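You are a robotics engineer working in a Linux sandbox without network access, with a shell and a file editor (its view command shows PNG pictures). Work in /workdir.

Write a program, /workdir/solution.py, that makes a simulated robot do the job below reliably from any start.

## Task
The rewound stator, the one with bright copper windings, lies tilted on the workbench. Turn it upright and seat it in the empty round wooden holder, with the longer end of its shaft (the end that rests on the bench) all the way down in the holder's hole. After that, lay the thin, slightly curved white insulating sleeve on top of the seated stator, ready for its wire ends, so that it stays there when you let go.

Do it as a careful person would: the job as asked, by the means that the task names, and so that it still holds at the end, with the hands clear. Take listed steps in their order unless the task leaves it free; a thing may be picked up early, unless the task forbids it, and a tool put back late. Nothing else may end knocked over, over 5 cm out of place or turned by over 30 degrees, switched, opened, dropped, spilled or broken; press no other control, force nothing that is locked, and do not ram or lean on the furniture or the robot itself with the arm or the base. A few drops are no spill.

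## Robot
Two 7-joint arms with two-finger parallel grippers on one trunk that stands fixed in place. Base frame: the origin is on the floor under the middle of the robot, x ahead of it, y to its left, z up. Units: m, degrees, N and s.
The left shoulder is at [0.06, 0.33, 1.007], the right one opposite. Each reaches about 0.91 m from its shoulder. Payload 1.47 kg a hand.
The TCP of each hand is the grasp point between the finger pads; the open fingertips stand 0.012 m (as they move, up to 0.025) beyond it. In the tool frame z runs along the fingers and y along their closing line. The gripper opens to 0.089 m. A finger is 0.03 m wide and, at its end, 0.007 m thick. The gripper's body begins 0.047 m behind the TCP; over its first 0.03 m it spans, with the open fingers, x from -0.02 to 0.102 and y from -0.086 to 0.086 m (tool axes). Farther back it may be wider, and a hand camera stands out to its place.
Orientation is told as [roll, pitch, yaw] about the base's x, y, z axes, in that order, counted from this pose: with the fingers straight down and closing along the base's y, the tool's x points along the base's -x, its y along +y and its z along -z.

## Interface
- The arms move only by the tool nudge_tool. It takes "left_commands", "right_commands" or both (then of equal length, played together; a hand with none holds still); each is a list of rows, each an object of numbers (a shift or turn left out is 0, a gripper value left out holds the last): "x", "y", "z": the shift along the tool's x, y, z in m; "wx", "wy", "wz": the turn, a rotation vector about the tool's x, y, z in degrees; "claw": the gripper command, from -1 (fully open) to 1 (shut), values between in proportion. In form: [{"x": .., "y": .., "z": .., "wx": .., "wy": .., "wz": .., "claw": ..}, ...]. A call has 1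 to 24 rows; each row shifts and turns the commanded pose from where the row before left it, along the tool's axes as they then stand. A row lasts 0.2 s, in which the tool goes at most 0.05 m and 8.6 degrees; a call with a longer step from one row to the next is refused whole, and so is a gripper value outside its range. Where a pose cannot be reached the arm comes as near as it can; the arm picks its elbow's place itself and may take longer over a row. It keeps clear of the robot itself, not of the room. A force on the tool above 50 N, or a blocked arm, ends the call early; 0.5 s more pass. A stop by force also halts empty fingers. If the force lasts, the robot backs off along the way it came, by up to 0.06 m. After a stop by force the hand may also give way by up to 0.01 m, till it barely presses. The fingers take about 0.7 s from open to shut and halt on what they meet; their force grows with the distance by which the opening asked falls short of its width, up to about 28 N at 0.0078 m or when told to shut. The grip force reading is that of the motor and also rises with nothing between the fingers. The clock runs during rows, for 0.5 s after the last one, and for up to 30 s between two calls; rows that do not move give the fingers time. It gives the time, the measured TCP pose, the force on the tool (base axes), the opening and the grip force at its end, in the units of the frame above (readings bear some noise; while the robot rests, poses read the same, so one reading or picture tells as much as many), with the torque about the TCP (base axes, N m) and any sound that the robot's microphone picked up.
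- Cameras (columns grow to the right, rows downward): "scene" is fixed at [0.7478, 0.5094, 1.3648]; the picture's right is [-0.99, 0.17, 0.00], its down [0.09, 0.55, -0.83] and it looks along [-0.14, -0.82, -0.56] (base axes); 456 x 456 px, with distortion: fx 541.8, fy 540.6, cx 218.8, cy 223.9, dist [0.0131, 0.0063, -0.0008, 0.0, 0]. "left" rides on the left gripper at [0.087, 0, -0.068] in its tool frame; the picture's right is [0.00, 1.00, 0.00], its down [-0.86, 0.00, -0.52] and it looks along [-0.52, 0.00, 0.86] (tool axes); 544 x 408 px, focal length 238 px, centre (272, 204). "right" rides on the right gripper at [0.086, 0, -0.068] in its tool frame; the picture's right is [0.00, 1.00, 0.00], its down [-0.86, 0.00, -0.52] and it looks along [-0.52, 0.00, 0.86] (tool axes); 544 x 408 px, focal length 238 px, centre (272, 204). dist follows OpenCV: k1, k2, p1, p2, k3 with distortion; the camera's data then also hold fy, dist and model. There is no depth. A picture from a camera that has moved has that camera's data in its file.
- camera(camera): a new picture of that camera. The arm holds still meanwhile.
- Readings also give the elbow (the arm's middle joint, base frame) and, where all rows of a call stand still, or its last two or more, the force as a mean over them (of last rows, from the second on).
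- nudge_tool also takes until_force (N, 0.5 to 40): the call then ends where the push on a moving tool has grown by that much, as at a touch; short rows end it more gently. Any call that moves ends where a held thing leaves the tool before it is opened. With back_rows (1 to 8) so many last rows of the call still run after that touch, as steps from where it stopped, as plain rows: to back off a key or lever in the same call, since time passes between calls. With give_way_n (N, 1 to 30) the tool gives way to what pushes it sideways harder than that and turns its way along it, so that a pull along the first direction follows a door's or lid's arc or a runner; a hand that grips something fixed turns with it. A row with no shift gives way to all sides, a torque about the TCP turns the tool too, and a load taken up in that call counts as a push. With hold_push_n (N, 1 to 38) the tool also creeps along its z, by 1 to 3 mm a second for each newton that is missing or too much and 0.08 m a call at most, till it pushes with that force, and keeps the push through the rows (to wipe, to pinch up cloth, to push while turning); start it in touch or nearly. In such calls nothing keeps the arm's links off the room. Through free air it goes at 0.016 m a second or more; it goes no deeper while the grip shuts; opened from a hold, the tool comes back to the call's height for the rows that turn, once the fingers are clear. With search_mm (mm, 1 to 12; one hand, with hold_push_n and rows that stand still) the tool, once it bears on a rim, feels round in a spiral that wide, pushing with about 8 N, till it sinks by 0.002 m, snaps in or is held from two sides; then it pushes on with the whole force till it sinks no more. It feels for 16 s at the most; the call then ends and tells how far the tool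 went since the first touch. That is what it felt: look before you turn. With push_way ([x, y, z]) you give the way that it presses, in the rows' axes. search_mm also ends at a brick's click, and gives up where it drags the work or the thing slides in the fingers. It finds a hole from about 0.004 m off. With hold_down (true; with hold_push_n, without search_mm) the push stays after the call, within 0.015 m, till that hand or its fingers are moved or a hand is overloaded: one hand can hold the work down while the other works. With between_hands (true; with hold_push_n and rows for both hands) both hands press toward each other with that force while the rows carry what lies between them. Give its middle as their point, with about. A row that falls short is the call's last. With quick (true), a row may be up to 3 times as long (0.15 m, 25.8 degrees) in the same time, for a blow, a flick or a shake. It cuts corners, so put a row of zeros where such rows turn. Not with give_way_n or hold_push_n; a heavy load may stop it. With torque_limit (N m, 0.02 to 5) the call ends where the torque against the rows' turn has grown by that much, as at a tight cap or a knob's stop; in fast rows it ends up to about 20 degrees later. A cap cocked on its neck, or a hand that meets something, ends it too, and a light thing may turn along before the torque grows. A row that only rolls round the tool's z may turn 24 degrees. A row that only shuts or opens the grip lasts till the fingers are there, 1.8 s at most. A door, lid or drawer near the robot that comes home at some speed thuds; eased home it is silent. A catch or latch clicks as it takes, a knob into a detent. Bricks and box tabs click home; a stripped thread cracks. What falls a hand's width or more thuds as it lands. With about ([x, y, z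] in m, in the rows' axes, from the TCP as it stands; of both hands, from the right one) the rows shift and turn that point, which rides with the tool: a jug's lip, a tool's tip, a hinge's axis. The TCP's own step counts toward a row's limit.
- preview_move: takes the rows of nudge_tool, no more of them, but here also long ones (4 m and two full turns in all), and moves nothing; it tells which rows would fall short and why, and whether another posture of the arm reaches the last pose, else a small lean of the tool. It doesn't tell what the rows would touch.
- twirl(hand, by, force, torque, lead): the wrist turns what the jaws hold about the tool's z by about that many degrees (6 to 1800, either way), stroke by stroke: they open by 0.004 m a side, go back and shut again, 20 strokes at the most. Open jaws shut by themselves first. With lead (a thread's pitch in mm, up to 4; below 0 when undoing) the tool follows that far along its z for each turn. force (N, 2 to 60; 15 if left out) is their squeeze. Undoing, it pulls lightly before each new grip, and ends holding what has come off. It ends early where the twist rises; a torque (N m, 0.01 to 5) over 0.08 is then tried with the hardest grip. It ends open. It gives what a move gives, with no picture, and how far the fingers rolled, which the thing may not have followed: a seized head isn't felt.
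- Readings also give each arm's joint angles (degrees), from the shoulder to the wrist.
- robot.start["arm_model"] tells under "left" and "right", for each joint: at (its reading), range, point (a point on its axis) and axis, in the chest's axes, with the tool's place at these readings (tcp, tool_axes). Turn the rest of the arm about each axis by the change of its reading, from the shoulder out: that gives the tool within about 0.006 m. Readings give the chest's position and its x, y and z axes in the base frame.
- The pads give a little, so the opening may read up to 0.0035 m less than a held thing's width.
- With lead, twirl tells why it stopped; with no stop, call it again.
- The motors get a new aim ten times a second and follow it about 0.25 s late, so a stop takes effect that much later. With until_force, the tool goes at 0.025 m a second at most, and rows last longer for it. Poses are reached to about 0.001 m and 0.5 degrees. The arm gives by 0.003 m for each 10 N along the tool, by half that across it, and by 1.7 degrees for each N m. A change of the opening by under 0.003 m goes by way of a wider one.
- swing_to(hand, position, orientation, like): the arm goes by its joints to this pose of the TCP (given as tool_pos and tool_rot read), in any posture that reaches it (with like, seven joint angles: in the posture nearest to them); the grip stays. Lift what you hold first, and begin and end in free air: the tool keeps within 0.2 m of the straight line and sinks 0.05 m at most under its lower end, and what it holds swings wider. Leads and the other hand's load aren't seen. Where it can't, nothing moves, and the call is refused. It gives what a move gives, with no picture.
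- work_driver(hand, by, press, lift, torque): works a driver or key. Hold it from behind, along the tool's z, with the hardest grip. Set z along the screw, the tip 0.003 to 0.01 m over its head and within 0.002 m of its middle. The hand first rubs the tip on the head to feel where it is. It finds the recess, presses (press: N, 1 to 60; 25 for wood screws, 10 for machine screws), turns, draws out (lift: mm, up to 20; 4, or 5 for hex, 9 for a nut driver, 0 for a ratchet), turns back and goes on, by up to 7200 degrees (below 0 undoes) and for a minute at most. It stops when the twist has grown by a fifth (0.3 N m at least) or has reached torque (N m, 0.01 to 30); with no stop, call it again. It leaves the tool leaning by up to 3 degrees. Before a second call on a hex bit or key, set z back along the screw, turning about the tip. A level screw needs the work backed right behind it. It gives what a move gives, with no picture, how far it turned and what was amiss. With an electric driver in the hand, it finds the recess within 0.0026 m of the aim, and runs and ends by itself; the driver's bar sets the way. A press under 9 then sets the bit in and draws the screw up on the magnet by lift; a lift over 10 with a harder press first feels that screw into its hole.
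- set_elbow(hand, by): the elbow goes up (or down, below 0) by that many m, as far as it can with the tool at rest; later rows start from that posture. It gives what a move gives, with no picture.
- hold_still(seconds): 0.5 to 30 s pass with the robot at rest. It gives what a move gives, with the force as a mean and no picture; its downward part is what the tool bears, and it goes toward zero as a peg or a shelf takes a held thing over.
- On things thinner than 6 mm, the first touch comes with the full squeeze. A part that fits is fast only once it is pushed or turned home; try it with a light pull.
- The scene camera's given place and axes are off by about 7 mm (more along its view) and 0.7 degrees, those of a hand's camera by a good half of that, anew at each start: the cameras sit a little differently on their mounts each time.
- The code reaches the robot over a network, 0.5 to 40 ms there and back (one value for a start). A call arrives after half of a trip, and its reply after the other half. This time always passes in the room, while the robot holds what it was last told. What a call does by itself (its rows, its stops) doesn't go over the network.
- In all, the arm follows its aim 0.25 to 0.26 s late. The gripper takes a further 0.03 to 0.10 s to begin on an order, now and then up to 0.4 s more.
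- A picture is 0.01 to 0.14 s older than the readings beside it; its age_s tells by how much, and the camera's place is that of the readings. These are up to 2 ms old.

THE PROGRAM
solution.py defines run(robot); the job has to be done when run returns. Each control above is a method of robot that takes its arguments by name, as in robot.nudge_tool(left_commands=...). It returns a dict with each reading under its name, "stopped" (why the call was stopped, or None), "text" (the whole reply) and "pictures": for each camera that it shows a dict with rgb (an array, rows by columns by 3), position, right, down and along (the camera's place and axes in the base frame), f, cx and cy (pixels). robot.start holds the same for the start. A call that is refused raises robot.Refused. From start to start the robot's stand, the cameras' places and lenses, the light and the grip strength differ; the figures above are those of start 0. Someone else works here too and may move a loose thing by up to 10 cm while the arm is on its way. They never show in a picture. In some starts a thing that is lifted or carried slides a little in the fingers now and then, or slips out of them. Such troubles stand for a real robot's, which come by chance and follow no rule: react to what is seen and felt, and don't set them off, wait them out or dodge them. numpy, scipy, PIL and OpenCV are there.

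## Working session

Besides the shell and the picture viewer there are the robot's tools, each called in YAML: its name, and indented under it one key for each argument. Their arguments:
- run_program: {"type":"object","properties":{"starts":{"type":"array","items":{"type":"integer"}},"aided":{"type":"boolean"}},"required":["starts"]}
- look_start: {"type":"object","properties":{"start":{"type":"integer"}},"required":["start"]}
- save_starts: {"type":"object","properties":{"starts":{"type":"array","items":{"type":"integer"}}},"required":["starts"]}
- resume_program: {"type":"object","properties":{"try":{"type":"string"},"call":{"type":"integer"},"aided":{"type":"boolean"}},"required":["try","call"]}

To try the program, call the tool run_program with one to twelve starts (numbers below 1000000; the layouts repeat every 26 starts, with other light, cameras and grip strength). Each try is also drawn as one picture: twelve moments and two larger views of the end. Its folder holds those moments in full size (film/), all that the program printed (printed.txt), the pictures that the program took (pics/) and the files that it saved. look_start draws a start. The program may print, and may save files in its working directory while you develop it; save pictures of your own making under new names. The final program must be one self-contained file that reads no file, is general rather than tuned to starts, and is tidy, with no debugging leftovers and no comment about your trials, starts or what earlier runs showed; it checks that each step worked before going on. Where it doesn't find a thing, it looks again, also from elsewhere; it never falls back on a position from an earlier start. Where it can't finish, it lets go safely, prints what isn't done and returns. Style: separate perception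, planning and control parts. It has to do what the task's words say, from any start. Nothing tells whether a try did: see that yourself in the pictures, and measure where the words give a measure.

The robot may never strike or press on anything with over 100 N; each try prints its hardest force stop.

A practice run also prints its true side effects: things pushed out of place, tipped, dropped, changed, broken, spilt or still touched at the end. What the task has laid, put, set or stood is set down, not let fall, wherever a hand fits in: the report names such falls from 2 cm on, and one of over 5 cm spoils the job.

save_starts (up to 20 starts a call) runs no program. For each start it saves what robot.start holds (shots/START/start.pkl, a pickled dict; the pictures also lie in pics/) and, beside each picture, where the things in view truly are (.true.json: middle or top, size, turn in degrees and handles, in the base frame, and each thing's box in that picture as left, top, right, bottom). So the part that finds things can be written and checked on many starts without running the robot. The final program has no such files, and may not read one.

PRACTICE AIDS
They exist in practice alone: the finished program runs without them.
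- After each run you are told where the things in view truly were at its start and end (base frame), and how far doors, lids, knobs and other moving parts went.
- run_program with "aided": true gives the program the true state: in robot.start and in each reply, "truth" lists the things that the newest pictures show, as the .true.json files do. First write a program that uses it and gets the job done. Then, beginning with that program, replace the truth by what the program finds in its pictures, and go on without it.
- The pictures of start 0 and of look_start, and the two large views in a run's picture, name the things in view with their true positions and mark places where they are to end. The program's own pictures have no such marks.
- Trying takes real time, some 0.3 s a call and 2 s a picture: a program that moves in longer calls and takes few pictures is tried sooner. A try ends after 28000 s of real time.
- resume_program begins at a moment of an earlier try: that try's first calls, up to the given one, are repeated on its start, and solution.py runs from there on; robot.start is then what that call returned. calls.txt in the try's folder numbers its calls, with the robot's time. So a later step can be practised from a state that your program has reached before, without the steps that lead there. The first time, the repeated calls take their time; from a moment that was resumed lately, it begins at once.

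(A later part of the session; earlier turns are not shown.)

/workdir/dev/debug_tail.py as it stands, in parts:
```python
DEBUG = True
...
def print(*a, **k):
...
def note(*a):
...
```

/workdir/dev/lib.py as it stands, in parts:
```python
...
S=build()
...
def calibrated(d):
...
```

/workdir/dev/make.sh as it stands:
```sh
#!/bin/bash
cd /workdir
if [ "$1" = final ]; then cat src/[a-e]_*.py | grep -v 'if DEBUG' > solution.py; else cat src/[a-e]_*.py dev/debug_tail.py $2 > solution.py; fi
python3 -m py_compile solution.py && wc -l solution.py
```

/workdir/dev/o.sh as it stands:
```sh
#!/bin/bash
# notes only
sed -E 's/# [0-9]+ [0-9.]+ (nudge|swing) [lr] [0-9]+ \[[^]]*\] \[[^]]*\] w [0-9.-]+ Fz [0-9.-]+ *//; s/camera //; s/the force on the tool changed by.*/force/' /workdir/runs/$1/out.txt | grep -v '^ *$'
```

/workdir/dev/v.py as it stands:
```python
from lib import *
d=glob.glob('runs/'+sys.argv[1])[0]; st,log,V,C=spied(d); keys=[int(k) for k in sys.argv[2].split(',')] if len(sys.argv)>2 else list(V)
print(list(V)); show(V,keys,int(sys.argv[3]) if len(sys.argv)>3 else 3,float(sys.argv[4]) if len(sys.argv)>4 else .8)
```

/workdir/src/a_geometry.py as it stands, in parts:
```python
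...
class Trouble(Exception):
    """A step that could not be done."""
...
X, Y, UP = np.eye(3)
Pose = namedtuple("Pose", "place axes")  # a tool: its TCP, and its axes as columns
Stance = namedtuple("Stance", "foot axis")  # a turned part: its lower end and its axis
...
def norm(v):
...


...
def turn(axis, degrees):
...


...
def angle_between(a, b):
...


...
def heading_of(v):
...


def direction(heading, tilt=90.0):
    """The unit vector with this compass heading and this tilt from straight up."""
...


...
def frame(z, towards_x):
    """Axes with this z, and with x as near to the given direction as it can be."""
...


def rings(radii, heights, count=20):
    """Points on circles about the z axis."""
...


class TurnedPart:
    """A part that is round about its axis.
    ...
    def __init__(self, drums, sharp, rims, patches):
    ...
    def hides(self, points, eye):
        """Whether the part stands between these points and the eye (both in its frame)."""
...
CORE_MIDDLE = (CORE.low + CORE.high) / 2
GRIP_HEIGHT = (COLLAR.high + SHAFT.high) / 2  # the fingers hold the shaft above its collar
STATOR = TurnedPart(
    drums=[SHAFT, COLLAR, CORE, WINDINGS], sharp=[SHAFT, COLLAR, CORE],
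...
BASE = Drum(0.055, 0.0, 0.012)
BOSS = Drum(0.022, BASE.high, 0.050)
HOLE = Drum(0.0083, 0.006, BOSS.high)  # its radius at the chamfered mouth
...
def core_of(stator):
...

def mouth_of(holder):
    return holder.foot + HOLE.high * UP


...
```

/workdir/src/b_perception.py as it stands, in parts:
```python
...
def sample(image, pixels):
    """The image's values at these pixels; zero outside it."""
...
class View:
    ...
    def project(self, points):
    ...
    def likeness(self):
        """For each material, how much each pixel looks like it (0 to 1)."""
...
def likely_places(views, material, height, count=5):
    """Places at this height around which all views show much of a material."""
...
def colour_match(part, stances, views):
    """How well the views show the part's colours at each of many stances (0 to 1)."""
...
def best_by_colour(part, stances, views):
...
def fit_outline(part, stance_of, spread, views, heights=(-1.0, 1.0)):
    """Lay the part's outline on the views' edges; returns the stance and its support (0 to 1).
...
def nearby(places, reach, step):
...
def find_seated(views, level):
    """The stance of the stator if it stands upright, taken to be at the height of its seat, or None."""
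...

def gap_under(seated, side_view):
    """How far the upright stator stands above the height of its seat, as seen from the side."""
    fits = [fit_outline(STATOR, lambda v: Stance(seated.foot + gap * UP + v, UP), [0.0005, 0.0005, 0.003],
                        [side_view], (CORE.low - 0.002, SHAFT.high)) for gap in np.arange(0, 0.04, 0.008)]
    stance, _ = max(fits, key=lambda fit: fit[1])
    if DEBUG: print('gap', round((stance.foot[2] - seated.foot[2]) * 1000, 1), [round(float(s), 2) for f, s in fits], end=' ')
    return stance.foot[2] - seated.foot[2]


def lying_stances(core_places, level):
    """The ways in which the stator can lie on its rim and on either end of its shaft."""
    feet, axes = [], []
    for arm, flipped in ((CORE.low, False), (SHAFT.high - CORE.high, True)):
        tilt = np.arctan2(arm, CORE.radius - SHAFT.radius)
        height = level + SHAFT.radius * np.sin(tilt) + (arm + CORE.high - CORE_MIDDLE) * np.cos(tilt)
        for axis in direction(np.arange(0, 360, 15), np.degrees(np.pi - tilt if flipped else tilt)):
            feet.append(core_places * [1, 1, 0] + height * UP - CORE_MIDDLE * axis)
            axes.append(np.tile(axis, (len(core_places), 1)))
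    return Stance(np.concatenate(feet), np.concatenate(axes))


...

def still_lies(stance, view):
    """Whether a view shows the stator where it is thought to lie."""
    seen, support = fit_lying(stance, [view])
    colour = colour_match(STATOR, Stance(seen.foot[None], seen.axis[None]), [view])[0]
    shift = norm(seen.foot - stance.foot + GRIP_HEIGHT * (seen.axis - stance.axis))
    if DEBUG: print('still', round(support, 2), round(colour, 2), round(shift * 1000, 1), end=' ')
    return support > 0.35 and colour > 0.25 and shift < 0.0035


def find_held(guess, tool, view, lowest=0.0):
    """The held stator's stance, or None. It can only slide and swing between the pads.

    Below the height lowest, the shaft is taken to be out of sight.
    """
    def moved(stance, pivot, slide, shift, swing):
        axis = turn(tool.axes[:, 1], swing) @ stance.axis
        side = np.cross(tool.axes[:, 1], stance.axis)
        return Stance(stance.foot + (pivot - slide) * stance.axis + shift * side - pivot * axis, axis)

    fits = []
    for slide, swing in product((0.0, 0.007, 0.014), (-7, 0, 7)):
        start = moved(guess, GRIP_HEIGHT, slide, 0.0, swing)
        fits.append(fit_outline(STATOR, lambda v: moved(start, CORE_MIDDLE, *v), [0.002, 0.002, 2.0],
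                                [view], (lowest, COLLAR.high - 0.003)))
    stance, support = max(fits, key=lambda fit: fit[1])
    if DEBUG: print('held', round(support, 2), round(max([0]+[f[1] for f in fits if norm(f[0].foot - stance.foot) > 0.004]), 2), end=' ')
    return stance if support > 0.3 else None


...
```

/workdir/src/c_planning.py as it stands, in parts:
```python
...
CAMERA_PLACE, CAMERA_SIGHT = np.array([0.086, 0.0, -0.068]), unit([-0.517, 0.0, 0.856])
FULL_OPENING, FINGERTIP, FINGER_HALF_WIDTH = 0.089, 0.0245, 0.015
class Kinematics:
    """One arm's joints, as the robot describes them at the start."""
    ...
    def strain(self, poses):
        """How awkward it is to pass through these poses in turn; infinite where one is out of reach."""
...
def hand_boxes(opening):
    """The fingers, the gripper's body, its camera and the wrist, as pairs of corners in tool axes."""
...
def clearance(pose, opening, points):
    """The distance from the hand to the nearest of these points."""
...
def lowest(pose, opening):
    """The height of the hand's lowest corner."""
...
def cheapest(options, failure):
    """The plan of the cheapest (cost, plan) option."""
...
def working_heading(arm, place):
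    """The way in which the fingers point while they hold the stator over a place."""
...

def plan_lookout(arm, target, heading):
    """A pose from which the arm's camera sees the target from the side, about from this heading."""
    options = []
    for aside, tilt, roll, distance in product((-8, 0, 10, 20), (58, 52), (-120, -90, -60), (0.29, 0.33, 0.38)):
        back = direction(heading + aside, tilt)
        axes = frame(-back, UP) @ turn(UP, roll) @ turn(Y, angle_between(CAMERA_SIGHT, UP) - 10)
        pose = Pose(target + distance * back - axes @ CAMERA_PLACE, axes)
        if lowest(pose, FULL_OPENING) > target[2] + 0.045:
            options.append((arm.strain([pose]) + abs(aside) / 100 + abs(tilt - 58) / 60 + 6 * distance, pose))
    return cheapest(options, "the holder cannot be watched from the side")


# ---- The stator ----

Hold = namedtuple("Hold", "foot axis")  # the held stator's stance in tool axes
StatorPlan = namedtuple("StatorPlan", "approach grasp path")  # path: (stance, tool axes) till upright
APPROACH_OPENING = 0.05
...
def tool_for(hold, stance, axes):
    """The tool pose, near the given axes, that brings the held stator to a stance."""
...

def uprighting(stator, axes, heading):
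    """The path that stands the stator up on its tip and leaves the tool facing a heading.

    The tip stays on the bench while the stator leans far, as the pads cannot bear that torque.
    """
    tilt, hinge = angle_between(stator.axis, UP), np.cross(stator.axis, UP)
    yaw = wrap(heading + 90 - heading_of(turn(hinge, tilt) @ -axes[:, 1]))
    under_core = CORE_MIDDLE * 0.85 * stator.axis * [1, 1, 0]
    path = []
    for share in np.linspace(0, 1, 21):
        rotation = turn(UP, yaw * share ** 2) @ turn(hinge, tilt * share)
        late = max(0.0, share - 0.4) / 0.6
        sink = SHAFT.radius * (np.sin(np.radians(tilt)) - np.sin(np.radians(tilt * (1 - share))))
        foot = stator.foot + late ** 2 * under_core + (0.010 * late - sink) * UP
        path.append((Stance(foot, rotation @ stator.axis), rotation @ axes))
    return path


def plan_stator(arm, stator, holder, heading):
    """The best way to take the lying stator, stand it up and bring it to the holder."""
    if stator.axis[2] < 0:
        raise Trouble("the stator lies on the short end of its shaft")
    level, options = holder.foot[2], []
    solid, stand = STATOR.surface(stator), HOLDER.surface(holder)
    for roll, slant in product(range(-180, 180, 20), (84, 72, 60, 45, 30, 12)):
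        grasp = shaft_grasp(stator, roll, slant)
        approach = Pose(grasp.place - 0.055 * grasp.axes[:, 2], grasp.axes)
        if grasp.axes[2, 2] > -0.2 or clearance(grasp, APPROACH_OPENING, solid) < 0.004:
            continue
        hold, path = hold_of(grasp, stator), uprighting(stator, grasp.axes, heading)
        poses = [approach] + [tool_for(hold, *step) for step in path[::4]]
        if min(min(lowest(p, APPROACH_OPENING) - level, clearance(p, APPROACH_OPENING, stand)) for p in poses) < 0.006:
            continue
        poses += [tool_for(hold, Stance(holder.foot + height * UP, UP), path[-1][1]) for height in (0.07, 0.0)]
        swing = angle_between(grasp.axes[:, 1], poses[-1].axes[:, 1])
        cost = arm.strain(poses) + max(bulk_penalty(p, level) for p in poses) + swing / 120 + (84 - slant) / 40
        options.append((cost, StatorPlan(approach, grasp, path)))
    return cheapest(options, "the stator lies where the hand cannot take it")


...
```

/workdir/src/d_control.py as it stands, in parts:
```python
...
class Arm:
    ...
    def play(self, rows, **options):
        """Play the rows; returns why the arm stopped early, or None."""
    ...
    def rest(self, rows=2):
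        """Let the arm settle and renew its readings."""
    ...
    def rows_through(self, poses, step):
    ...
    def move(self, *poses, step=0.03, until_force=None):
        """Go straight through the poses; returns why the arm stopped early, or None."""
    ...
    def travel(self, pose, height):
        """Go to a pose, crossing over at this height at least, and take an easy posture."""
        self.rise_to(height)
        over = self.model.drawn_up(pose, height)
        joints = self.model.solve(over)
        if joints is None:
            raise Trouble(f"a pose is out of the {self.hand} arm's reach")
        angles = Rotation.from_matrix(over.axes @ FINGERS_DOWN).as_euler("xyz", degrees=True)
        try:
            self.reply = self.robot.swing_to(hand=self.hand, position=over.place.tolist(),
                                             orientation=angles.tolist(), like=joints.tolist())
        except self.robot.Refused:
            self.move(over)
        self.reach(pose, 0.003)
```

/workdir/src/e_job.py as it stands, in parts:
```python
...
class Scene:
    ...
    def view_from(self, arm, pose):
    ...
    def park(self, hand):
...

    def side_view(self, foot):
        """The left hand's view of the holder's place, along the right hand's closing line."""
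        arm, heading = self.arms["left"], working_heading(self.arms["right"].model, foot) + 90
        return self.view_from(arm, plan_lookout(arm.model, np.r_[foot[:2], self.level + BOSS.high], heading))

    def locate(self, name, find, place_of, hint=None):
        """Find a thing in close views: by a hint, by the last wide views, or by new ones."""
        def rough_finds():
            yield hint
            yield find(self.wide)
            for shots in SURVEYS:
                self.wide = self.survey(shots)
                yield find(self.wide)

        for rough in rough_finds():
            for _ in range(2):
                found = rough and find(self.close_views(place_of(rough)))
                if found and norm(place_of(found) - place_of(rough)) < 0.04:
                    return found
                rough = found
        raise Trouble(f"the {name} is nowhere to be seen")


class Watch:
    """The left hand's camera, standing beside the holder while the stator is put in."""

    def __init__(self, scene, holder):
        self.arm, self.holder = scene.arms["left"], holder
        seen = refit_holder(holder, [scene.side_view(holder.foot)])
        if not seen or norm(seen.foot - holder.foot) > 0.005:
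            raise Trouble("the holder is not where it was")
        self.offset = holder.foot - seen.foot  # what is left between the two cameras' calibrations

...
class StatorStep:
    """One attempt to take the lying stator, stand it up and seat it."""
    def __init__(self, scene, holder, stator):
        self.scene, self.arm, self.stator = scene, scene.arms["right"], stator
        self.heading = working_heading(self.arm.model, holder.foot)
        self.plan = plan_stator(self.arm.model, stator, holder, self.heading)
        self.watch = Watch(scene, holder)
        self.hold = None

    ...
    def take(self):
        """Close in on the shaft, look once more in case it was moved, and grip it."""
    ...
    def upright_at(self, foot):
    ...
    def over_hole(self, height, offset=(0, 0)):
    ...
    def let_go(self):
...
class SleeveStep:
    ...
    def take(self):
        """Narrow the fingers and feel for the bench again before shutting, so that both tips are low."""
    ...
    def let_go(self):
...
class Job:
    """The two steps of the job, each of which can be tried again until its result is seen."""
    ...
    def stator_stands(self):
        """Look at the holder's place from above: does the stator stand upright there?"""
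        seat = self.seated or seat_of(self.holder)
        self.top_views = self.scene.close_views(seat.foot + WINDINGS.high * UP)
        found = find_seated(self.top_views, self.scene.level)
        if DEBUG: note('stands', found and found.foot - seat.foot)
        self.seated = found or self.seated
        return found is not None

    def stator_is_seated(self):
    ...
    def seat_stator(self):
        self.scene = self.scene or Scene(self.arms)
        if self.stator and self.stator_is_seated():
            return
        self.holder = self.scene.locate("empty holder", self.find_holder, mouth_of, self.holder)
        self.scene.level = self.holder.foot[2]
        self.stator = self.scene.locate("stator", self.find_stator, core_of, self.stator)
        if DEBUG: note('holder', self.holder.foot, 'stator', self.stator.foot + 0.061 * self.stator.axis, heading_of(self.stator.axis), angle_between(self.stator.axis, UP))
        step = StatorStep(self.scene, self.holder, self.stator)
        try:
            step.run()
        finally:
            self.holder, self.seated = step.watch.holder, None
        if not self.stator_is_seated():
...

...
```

```bash
cd /workdir; dev/o.sh 018_start101 | tail -n +9; grep -n -B3 -A3 'left the tool' runs/018_start101/out.txt | cut -c1-200; for s in 100 102 103 104 105 106 107; do echo $s; dev/o.sh 018_start$s | grep -E 'stands|gap|peck|bottom|pinch|laid|lay at|on top|before' | sed -E 's/# [0-9]+ (left|right) //' | tr '\n' '|' | cut -c1-620; echo; done; python3 dev/v.py 018_start101 41,47,57,60,63,94 3 .85
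```

```text
# 34 right stator 0.52 fit 0.48 0.48 fit 0.48 0.48 holder [725.1, -109.0, 760.5] stator [718.9, -232.4, 798.8] 8.1464 55.905
# 37 left holderfit 0.69 
# 41 right still 0.55 0.42 1.9 
# 48 left holderfit 0.7 watch [725.1, -109.0, 760.5] [-0.0, 0.1, 0.0]
held 0.55 0.43 hold [-113.3, 0.0, 39.6] [963.9, -0.0, -266.4] tip [-9.2, -124.9, 9.3] axis [40.1, 19.3, 999.0]
stopped in row 7 (right hand): the held thing left the tool; the comma
Trouble: the stator slipped out of the fingers.
# 58 right 
# 61 right seated 0.43 0.47 stands [-7.3, -120.3, 0.0]
# 62 swing_to REFUSED it found no way there; nothing moved
# 66 left gap -4.0 [0.42, 0.3, 0.31, 0.28, 0.23] sleeve 0.64 
# 72 right 
# 76 right sleeve 0.73 
# 80 right sleeve 0.88 sleeve [687.0, 0.2, 763.3] seen [0.3, -0.9, 0.0] pitch 12 open 0.022 bank -0.0
stopped in row 12 (right hand): force
stopped in row 3 (right hand): force
pinch [0.9, -0.2, 0.8] 0.0032
lay at 105.9694 [12.0, 7.0] [0, 0, 0, 0, 0, 0, 0, 0, 0, 0, 0, 0, 0, 0, 4, 0, 0, 0]
# 89 right seated 0.36 0.4 before laying [3.7, -3.1, 0.0]
stopped in row 15 (right hand): force
laid [-0.3, 0.2, -3.0] 0.0032
# 98 right 
# 101 right seated 0.44 0.46 stands [0.7, -3.6, 0.0]
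sleeve 0.83 sleeve on top [-14.9, 26.0, -1.4]
Done: the stator is seated and the sleeve lies on top of it.
37-# 47 77.7 nudge r 1 [714, -235, 890] [-30, 47, 31, 120, -32, -46, -10] w 0.0115 Fz -7.9 
38-# 48 camera left holderfit 0.7 watch [725.1, -109.0, 760.5] [-0.0, 0.1, 0.0]
39-held 0.55 0.43 hold [-113.3, 0.0, 39.6] [963.9, -0.0, -266.4] tip [-9.2, -124.9, 9.3] axis [40.1, 19.3, 999.0]
40:# 49 80.5 nudge r 17 [708, -228, 950] [-32, 39, 34, 123, -32, -44, -6] w 0.0 Fz 0.6 stopped in row 7 (right hand): the held thing left the tool; the comma
41-# 50 81.6 nudge r 1 [708, -231, 949] [-32, 39, 34, 123, -32, -44, -6] w 0.0499 Fz -0.3 
42-# 51 83.1 nudge r 5 [708, -231, 994] [-35, 33, 37, 123, -35, -40, 0] w 0.0499 Fz 0.8 
43-Trouble: the stator slipped out of the fingers.
100
bottom True 0.0016|seated 0.43 0.49 stands [1.5, -1.4, 0.0]|gap -0.5 [0.53, 0.53, 0.38, 0.38, 0.38] sleeve 0.7 |pinch [-0.6, 1.1, 1.5] 0.0032|lay at -60.9694 [12.0, -7.0] [1, 0, 0, 0, 0, 0, 0, 53, 62, 24, 0, 1, 6, 11, 2, 0, 0, 0]|seated 0.4 0.48 before laying [-1.2, 1.0, 0.0]|laid [0.7, -0.5, 6.8] 0.0032|seated 0.41 0.46 stands [-0.8, 3.1, 0.0]|sleeve 0.92 sleeve on top [11.2, -30.8, 0.4]|Done: the stator is seated and the sleeve lies on top of it.|

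102
bottom True 0.0008|seated 0.49 0.46 stands [-0.2, -1.1, 0.0]|gap -1.6 [0.53, 0.52, 0.38, 0.36, 0.39] sleeve 0.63 |pinch [-0.5, -0.5, -0.8] 0.0032|lay at -60.9694 [12.0, -7.0] [0, 0, 0, 0, 0, 0, 0, 57, 40, 16, 0, 0, 4, 5, 6, 0, 1, 0]|seated 0.45 0.45 before laying [-0.5, 1.0, 0.0]|laid [1.1, -1.1, 5.2] 0.0032|seated 0.46 0.49 stands [1.0, 1.0, 0.0]|sleeve 0.9 sleeve on top [9.9, -25.7, 0.9]|Done: the stator is seated and the sleeve lies on top of it.|

103
bottom True 0.0011|seated 0.42 0.46 stands [-0.4, 1.1, 0.0]|gap 2.4 [0.49, 0.49, 0.39, 0.4, 0.4] sleeve 0.68 |pinch [0.4, -0.6, 0.1] 0.0034|lay at -65.3927 [8.0, -7.0] [0, 0, 0, 0, 0, 0, 0, 53, 51, 57, 0, 0, 11, 8, 3, 0, 0, 0]|seated 0.45 0.45 before laying [-0.1, -1.4, 0.0]|laid [0.5, -0.7, 6.5] 0.0034|seated 0.44 0.46 stands [0.8, -0.3, 0.0]|sleeve 0.85 sleeve on top [11.2, -24.2, 0.4]|Done: the stator is seated and the sleeve lies on top of it.|

104
bottom True 0.0008|seated 0.52 0.46 stands [0.1, -2.3, 0.0]|gap -3.0 [0.5, 0.5, 0.36, 0.35, 0.33] sleeve 0.69 |pinch [-0.4, -0.5, 1.0] 0.0033|lay at -75.9694 [12.0, -7.0] [1, 0, 0, 0, 0, 0, 4, 34, 40, 20, 0, 9, 3, 25, 1, 0, 0, 1]|seated 0.45 0.46 before laying [-1.2, 0.8, 0.0]|laid [0.5, -1.3, 4.2] 0.0033|seated 0.48 0.46 stands [-2.0, 3.1, 0.0]|sleeve 0.93 sleeve on top [4.4, -32.9, 0.3]|Done: the stator is seated and the sleeve lies on top of it.|

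105
bottom True 0.0011|seated 0.46 0.47 stands [1.5, -0.7, 0.0]|gap -1.7 [0.52, 0.5, 0.42, 0.43, 0.4] sleeve 0.63 |pinch [1.2, 1.4, 2.6] 0.0024|lay at -75.9694 [12.0, -7.0] [0, 0, 0, 0, 0, 0, 0, 63, 55, 16, 0, 4, 7, 19, 7, 0, 0, 0]|seated 0.43 0.44 before laying [-1.2, 0.8, 0.0]|laid [-0.3, -0.8, 4.1] 0.0027|seated 0.42 0.45 stands [-1.7, 2.5, 0.0]|sleeve 0.93 sleeve on top [0.6, -31.3, 1.7]|Done: the stator is seated and the sleeve lies on top of it.|

106
bottom True 0.0001|seated 0.42 0.48 stands [0.9, -2.8, 0.0]|gap -1.7 [0.52, 0.5, 0.37, 0.38, 0.38] sleeve 0.64 |pinch [-0.2, -0.3, 2.1] 0.003|lay at -60.9694 [12.0, -7.0] [1, 0, 0, 0, 0, 0, 0, 42, 30, 15, 0, 2, 4, 15, 7, 0, 1, 0]|seated 0.43 0.44 before laying [-1.0, 1.1, 0.0]|laid [1.2, -0.4, 5.6] 0.003|seated 0.42 0.48 stands [-0.2, 1.0, 0.0]|sleeve 0.9 sleeve on top [11.4, -27.3, 1.7]|Done: the stator is seated and the sleeve lies on top of it.|

107
bottom True -0.0011|seated 0.46 0.45 stands [-2.1, -0.5, 0.0]|gap -0.1 [0.45, 0.42, 0.36, 0.36, 0.38] sleeve 0.56 |pinch [-0.5, -0.7, 0.8] 0.0027|lay at -75.9694 [12.0, -7.0] [0, 1, 0, 0, 0, 0, 1, 13, 52, 7, 0, 1, 3, 8, 6, 0, 0, 0]|seated 0.48 0.43 before laying [3.2, 0.4, 0.0]|laid [-0.8, -0.8, 3.2] 0.0027|seated 0.42 0.47 stands [2.2, -0.8, 0.0]|sleeve 0.89 sleeve on top [-1.2, -27.9, 0.1]|Done: the stator is seated and the sleeve lies on top of it.|

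[5, 8, 13, 16, 19, 22, 26, 30, 34, 37, 41, 48, 58, 61, 65, 71, 75, 79, 88, 97, 100]Traceback (most recent call last):
  File "/workdir/dev/v.py", line 3, in <module>
    print(list(V)); show(V,keys,int(sys.argv[3]) if len(sys.argv)>3 else 3,float(sys.argv[4]) if len(sys.argv)>4 else .8)
                    ~~~~^^^^^^^^^^^^^^^^^^^^^^^^^^^^^^^^^^^^^^^^^^^^^^^^^^^^^^^^^^^^^^^^^^^^^^^^^^^^^^^^^^^^^^^^^^^^^^^^^
  File "/workdir/dev/lib.py", line 47, in show
    im=V[k].rgb[...,::-1].copy(); cv2.putText(im,str(k),(3,18),0,0.7,(0,255,255),2); ims.append(im)
       ~^^^
KeyError: 47
```

```bash
cd /workdir; python3 dev/v.py 018_start101 48,58,61,65 2 .9; sed -n '/^# 61 /,/^# 68 /p' runs/018_start101/out.txt | cut -c1-220
```

```text
[5, 8, 13, 16, 19, 22, 26, 30, 34, 37, 41, 48, 58, 61, 65, 71, 75, 79, 88, 97, 100]
# 61 camera right seated 0.43 0.47 stands [-7.3, -120.3, 0.0]
# 62 swing_to REFUSED it found no way there; nothing moved
# 63 104.2 nudge l 18 [618, -92, 951] [21, 29, 25, 97, 103, -4, -40] w 0.0889 Fz -0.5 
# 64 105.1 nudge l 2 [618, -99, 928] [25, 32, 21, 95, 108, -3, -46] w 0.0889 Fz -0.2 
# 65 106.0 nudge l 2 [620, -98, 931] [26, 31, 20, 94, 110, -3, -47] w 0.0889 Fz 0.2 
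# 66 camera left gap -4.0 [0.42, 0.3, 0.31, 0.28, 0.23] sleeve 0.64 # 67 111.6 nudge l 2 [615, -95, 949] [22, 29, 25, 97, 102, -5, -40] w 0.088 Fz -3.9 
# 68 114.6 swing l 0 [520, 360, 1100] [6, -29, -9, 136, -4, 37, -2] w 0.0887 Fz -0.3 
```

View /workdir/view/sheet.png

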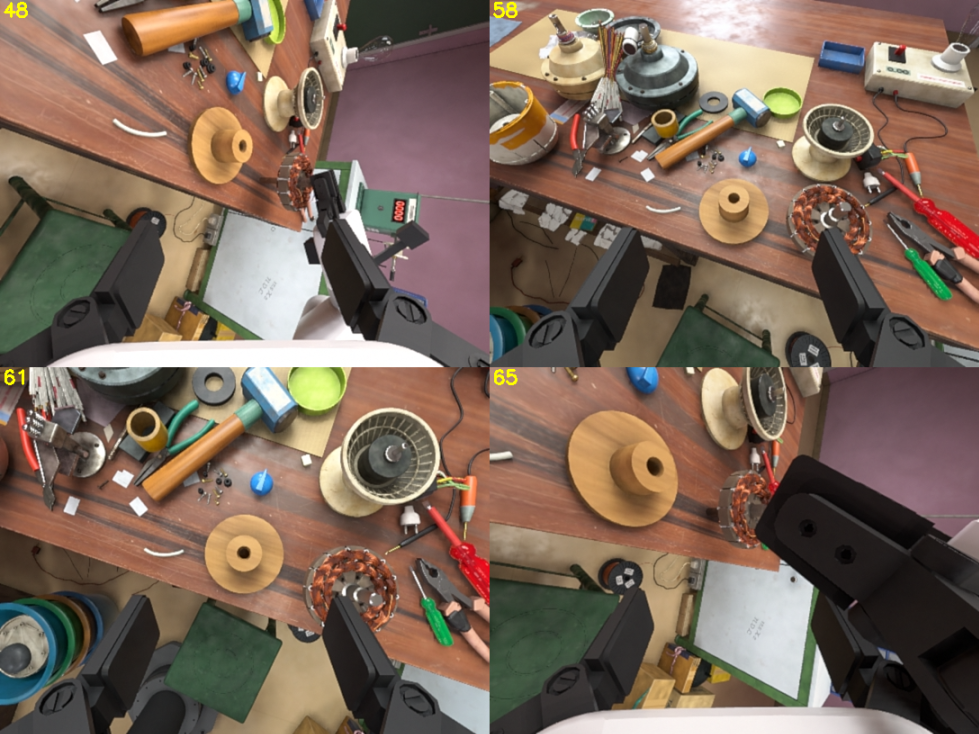

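```bash
cd /workdir; python3 - <<'E'
p='src/a_geometry.py'; s=open(p).read()
s=s.replace('''def mouth_of(''','''def tilt_of(stance):
    return angle_between(stance.axis, UP)


def lowest_corner(tilt):
    """From the stator's core, how far out along its heading and how far up its lowest point lies."""
    cosine, sine, _ = direction(tilt)
    corners = np.array([(d.radius, h - CORE_MIDDLE) for d in STATOR.drums for h in (d.low, d.high)])
    return min(corners @ [[cosine, -sine], [sine, cosine]], key=lambda corner: corner[1])


def mouth_of(''')
s=s.replace('''STATOR = TurnedPart(''','''# The tilts at which the stator rests: on its tip, on tip and rim, on its rim, on rim and short end.
RESTING_TILTS = (0.1, 55.9, 90.0, 137.0)
STATOR = TurnedPart(''')
open(p,'w').write(s)

p='src/b_perception.py'; s=open(p).read()
a=s.index('def lying_stances('); b=s.index('def find_held(')
s=s[:a]+'''def tilted_stances(places, level, tilts, props=(0.0,)):
    """Stators with their cores over these places, at these tilts, on the bench or on props."""
    feet, axes = [], []
    for tilt, prop in product(tilts, props):
        cores = places * [1, 1, 0] + (level + prop - lowest_corner(tilt)[1]) * UP
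        for axis in direction(np.arange(0, 360, 15 if tilt > 5 else 360), tilt):
            feet.append(cores - CORE_MIDDLE * axis)
            axes.append(np.tile(axis, (len(places), 1)))
    return Stance(np.concatenate(feet), np.concatenate(axes))


def fit_loose(guess, views, propped=False):
    """Fit the loose stator near a guess; returns the stance, its support and its colour match."""
    def stance_of(v):
        axis = direction(heading_of(guess.axis) + v[3], tilt_of(guess) + v[4])
        return Stance(core_of(guess) + v[:3] - CORE_MIDDLE * axis, axis)

    depth = (0.004 if propped else 0.002) * (len(views) > 1)
    stance, support = fit_outline(STATOR, stance_of, [0.003, 0.003, depth, 5.0, 4.0 * propped], views)
    return stance, support, colour_match(STATOR, Stance(stance.foot[None], stance.axis[None]), views)[0]


def find_stator(views, level):
    """The stance of the stator resting on the bench in any way, or propped on something low, or None."""
    places = nearby(likely_places(views, "copper", level + 0.05, 3), 0.032, 0.008)
    rough, score = best_by_colour(STATOR, tilted_stances(places, level, RESTING_TILTS), views)
    if DEBUG: print('stator', round(score, 2), end=' ')
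    if score < 0.2:
        return None
    families = [([tilt], (0.0,)) for tilt in RESTING_TILTS]
    families += [(tilts, (0.0, BASE.high, 0.024)) for tilts in ((0.1, 12, 24), (35, 45, 56), (68, 80), (100, 115, 130))]
    fits = []
    for tilts, props in families:
        guess, propped = rough, len(props) > 1
        for reach, step in ((0.016, 0.008), (0.004, 0.004)):
            guess, _ = best_by_colour(STATOR, tilted_stances(nearby(core_of(guess)[None], reach, step), level, tilts, props), views)
        stance, support, colour = fit_loose(guess, views, propped)
        fits.append((support + 0.4 * colour - 0.05 * propped, stance))
    if DEBUG: print('fits', [(round(tilt_of(s)), round(100 * f)) for f, s in fits], end=' ')
    score, stance = max(fits, key=lambda fit: fit[0])
    return stance if score > 0.45 else None


def still_there(stator, view):
    """Whether a view shows the stator where it is thought to be."""
    seen, support, colour = fit_loose(stator, [view])
    shift = norm(seen.foot - stator.foot + GRIP_HEIGHT * (seen.axis - stator.axis))
    if DEBUG: print('still', round(support, 2), round(colour, 2), round(shift * 1000, 1), end=' ')
    return support + 0.4 * colour > 0.45 and shift < 0.005


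'''+s[b:]
s=s.replace('''def gap_under(''','''def holder_shows_under(stator, views):
    """Whether the holder's wooden base shows beneath the upright stator."""
    points, like, seen = rings([0.034, 0.042, 0.050], [BASE.high - HOLE.low], 36), 0.0, 1.0
    for view in views:
        pixels = view.project(stator.foot + points)
        weight = sample(view.free, pixels) * ~STATOR.hides(points, view.place - stator.foot)
        like, seen = like + weight @ sample(view.likeness["wood"], pixels), seen + weight.sum()
    if DEBUG: print('wood', round(like / seen, 2), end=' ')
    return like / seen > 0.12


def gap_under(''')
open(p,'w').write(s)

p='src/c_planning.py'; s=open(p).read()
a=s.index('def plan_lookout('); b=s.index('# ---- The stator')
s=s[:a]+'''def plan_lookout(arm, target, heading, other_hand):
    """A pose from which to see a target from about this heading, clear of the other hand's poses."""
    corners = [np.where(choice, *box) for box in hand_boxes(FULL_OPENING) for choice in product((0, 1), repeat=3)]
    busy = np.array([pose.place + corners @ pose.axes.T for pose in other_hand]).reshape(-1, 3)
    options = []
    for aside, tilt, roll, distance in product((-20, -8, 0, 10), (58, 50), (-120, -90, -60), np.arange(0.29, 0.55, 0.04)):
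        back = direction(heading + aside, tilt)
        axes = frame(-back, UP) @ turn(UP, roll) @ turn(Y, angle_between(CAMERA_SIGHT, UP) - 10)
        pose = Pose(target + distance * back - axes @ CAMERA_PLACE, axes)
        if lowest(pose, FULL_OPENING) > target[2] + 0.045 and clearance(pose, FULL_OPENING, busy) > 0.03:
            options.append((arm.strain([pose]) + abs(aside) / 100 + abs(tilt - 58) / 60 + 6 * distance, pose))
    return cheapest(options, "the holder cannot be watched from the side")


'''+s[b:]
s=s.replace('''StatorPlan = namedtuple("StatorPlan", "approach grasp path")  # path: (stance, tool axes) till upright''','''StatorPlan = namedtuple("StatorPlan", "approach grasp path poses")  # path: (stance, tool axes) steps''')
s=s.replace("def uprighting(stator, axes, heading):","def uprighting(stator, axes, heading, holder):")
s=s.replace('''    tilt, hinge = angle_between(stator.axis, UP), np.cross(stator.axis, UP)''','''    tilt, hinge = tilt_of(stator), np.cross(stator.axis, UP)''')
s=s.replace('''    path = []
    for share''','''    if min(norm((stator.foot + k * under_core - holder.foot)[:2]) for k in (0.5, 1)) < BASE.radius + 0.012:
        under_core = np.zeros(3)
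    path = []
    for share''')
s=s.replace("uprighting(stator, grasp.axes, heading)","uprighting(stator, grasp.axes, heading, holder)")
s=s.replace("StatorPlan(approach, grasp, path)","StatorPlan(approach, grasp, path, poses)")
s=s.replace("if stator.axis[2] < 0:","if tilt_of(stator) > 78:")
open(p,'w').write(s)

p='src/d_control.py'; s=open(p).read()
s=s.replace('''        except self.robot.Refused:
            self.move(over)
''','''        except self.robot.Refused as refusal:
            raise Trouble(f"the {self.hand} arm finds no way to a pose") from refusal
''')
open(p,'w').write(s)

p='src/e_job.py'; s=open(p).read()
a=s.index('    def side_view('); b=s.index('    def locate(')
s=s[:a]+'''    def side_view(self, foot, right_poses=()):
        """The left hand's view of the holder's place, along the right hand's closing line."""
        self.park("right")
        arm, heading = self.arms["left"], working_heading(self.arms["right"].model, foot) + 90
        target = np.r_[foot[:2], self.level + BOSS.high]
        return self.view_from(arm, plan_lookout(arm.model, target, heading, right_poses))

'''+s[b:]
s=s.replace("def __init__(self, scene, holder):","def __init__(self, scene, holder, right_poses):").replace("[scene.side_view(holder.foot)]","[scene.side_view(holder.foot, right_poses)]").replace("Watch(scene, holder)","Watch(scene, holder, self.plan.poses)")
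s=s.replace("still_lies","still_there")
s=s.replace('''        self.seated = found or self.seated
        return found is not None
''','''        if not found or not holder_shows_under(found, self.top_views):
            return False
        self.seated = found
        return True
''')
s=s.replace('''does the stator stand upright there?''','''does the stator stand upright in it?''')
s=s.replace("""        if DEBUG: note('holder', self.holder.foot, 'stator', self.stator.foot + 0.061 * self.stator.axis, heading_of(self.stator.axis), angle_between(self.stator.axis, UP))""","""        if DEBUG: note('holder', self.holder.foot, 'stator', self.stator.foot + 0.061 * self.stator.axis, heading_of(self.stator.axis), tilt_of(self.stator), versus_truth(self.arms['right'].robot, self.stator))""")
open(p,'w').write(s)
E
cat >> dev/debug_tail.py <<'E'
def versus_truth(spy, stator):
    for n, k, r in spy.log[::-1]:
        if n == 'camera':
            for t in r.get('truth') or []:
                if t['name'] == 'rewound stator':
                    return 'TRUE %s yaw %s tilt %s err %s' % (t['centre'], t['yaw'], t.get('tilt'), np.round((stator.foot + .061 * stator.axis - t['centre']) * 1000, 1))
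            return ''
E
cat > dev/t15.py <<'E'
from lib import *
for d,kss in (('runs/018_start101',[[58,61],[30,34],[13,16,19,5,8]]),('runs/016_start13',[[71,75],[79,83],[127,131]])):
    st,log,V,C=calibrated(d)
    for ks in kss:
        t=time.time(); s=S.find_stator([V[k] for k in ks],.76); print(s and (S.core_of(s)*1e3,round(S.heading_of(s.axis)),round(S.tilt_of(s))),round(time.time()-t,1))
for n in (100,101,102,103,104,105,106,107):
    st,log,V,C=calibrated('runs/018_start%d'%n); ks=list(V)[-2:]; vs=[V[k] for k in ks]
    S.holder_shows_under(S.find_seated(vs,.76),vs); print()
K=S.Kinematics(st,'right'); L=S.Kinematics(st,'left'); H=S.Stance(np.array([.775,-.16,.76]),S.UP)
for xy,hd,tilt in (((.778,-.283),8,55.9),((.778,-.283),0,.1),((.778,-.24),0,.1),((.778,-.04),0,55.9),((.778,-.04),90,55.9),((.85,-.16),0,55.9),((.77,-.25),90,55.9),((.77,-.265),-90,55.9)):
    ax=S.direction(hd,tilt); T=S.Stance(np.array([*xy,.76-S.lowest_corner(tilt)[1]])-.073*ax,ax); t=time.time()
    try:
        h=S.working_heading(K,H.foot); p=S.plan_stator(K,T,H,h); lo=S.plan_lookout(L,S.mouth_of(H),h+90,p.poses)
        cam=lo.place+lo.axes@S.CAMERA_PLACE-S.mouth_of(H)
        print(xy,hd,tilt,'slant',round(S.angle_between(p.grasp.axes[:,2],-ax)),'lookout',round(S.norm(cam),2),round(S.heading_of(cam)-h-90),round(S.angle_between(cam,S.UP)),lo.place-H.foot,round(time.time()-t,1))
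    except S.Trouble as e: print(xy,hd,tilt,e)
E
python3 dev/t15.py
```

```text
stator 0.35 fits [(0, 73), (56, 60), (90, 47), (137, 54), (16, 65), (43, 58), (65, 48), (131, 51)] (array([ 721.17, -232.64,  833.76]), 3, 0) 7.0
stator 0.47 fits [(0, 43), (56, 70), (90, 46), (137, 48), (27, 39), (56, 64), (60, 63), (121, 60)] (array([ 728.8 , -230.8 ,  805.05]), 8, 56) 8.2
stator 0.44 fits [(0, 41), (56, 65), (90, 42), (137, 47), (40, 40), (56, 60), (56, 60), (121, 54)] (array([ 729.14, -231.31,  806.71]), 8, 56) 17.8
stator 0.49 fits [(0, 45), (56, 73), (90, 43), (137, 53), (28, 43), (56, 68), (75, 45), (124, 62)] (array([ 747.05, -262.13,  806.74]), -136, 56) 7.1
stator 0.48 fits [(0, 45), (56, 75), (90, 45), (137, 60), (24, 43), (55, 70), (86, 41), (123, 64)] (array([ 747.43, -261.62,  805.04]), -136, 56) 7.2
stator 0.46 fits [(0, 45), (56, 73), (90, 37), (137, 54), (28, 43), (55, 68), (62, 51), (124, 61)] (array([ 797.48, -249.97,  806.03]), -96, 56) 7.2
seated 0.42 0.47 wood 0.52 
seated 0.45 0.47 wood 0.01 
seated 0.46 0.49 wood 0.31 
seated 0.43 0.46 wood 0.48 
seated 0.47 0.46 wood 0.45 
seated 0.42 0.45 wood 0.44 
seated 0.43 0.48 wood 0.54 
seated 0.42 0.48 wood 0.62 
(0.778, -0.283) 8 55.9 slant 72 lookout 0.29 0 50 [-0.11  0.14  0.15] 2.9
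(0.778, -0.283) 0 0.1 slant 72 lookout 0.29 0 50 [-0.11  0.14  0.15] 4.2
(0.778, -0.24) 0 0.1 slant 72 lookout 0.29 0 50 [-0.11  0.14  0.15] 4.3
(0.778, -0.04) 0 55.9 slant 84 lookout 0.37 0 58 [-0.14  0.2   0.2 ] 2.7
(0.778, -0.04) 90 55.9 slant 84 lookout 0.33 10 58 [-0.15  0.14  0.17] 3.0
(0.85, -0.16) 0 55.9 the stator lies where the hand cannot take it
(0.77, -0.25) 90 55.9 slant 72 lookout 0.29 0 50 [-0.11  0.14  0.15] 2.2
(0.77, -0.265) -90 55.9 slant 72 lookout 0.29 0 50 [-0.11  0.14  0.15] 3.4
```

```bash
cd /workdir; python3 - <<'E'
p='src/c_planning.py'; s=open(p).read()
s=s.replace("clearance(pose, FULL_OPENING, busy) > 0.03:","clearance(pose, FULL_OPENING, busy) > 0.025:").replace("abs(tilt - 58) / 60 + 6 * distance","abs(tilt - 58) / 25 + 6 * distance")
open(p,'w').write(s)
E
python3 dev/t15.py 2>&1 | tail -8 | head -2
cat > dev/x_drop.py <<'E'

import time as _t
_rng = np.random.default_rng(int(_t.time() * 1000) % 2 ** 31); _drops = [0]
_real = StatorStep.run
ATTEMPTS = 7
def _dropping(self):
    if _drops[0] >= 3: return _real(self)
    _drops[0] += 1
    self.take()
    over = self.over_hole(0.018); last = self.plan.path[-1][0].foot
    path = self.plan.path[1:] + [self.upright_at(np.r_[last[:2], over[0].foot[2]]), over]
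    poses = [tool_for(self.hold, *s) for s in path]
    rows = self.arm.rows_through(poses, 0.012); n0 = len(self.arm.rows_through(poses[:-2], 0.012))
    k = int(_rng.integers(n0 - 6, len(rows) - 1))
    rows = rows[:k + 3]; rows[k]['claw'] = 1 - 2 * 0.0135 / FULL_OPENING
    self.arm.play(rows[:k - 4]); self.arm.play(rows[k - 4:]); self.arm.rest(3)
    note('DROP at row', k - n0, 'tip', self.stance.foot - self.watch.holder.foot)
    self.let_go(); raise Trouble('dropped on purpose')
StatorStep.run = _dropping
Job.lay_sleeve = lambda self: None
E
dev/make.sh x dev/x_drop.py
```

```text
(0.778, -0.283) 8 55.9 slant 72 lookout 0.29 0 58 [-0.1   0.12  0.18] 3.0
(0.778, -0.283) 0 0.1 slant 72 lookout 0.29 0 58 [-0.1   0.12  0.18] 4.2
1522 solution.py
```

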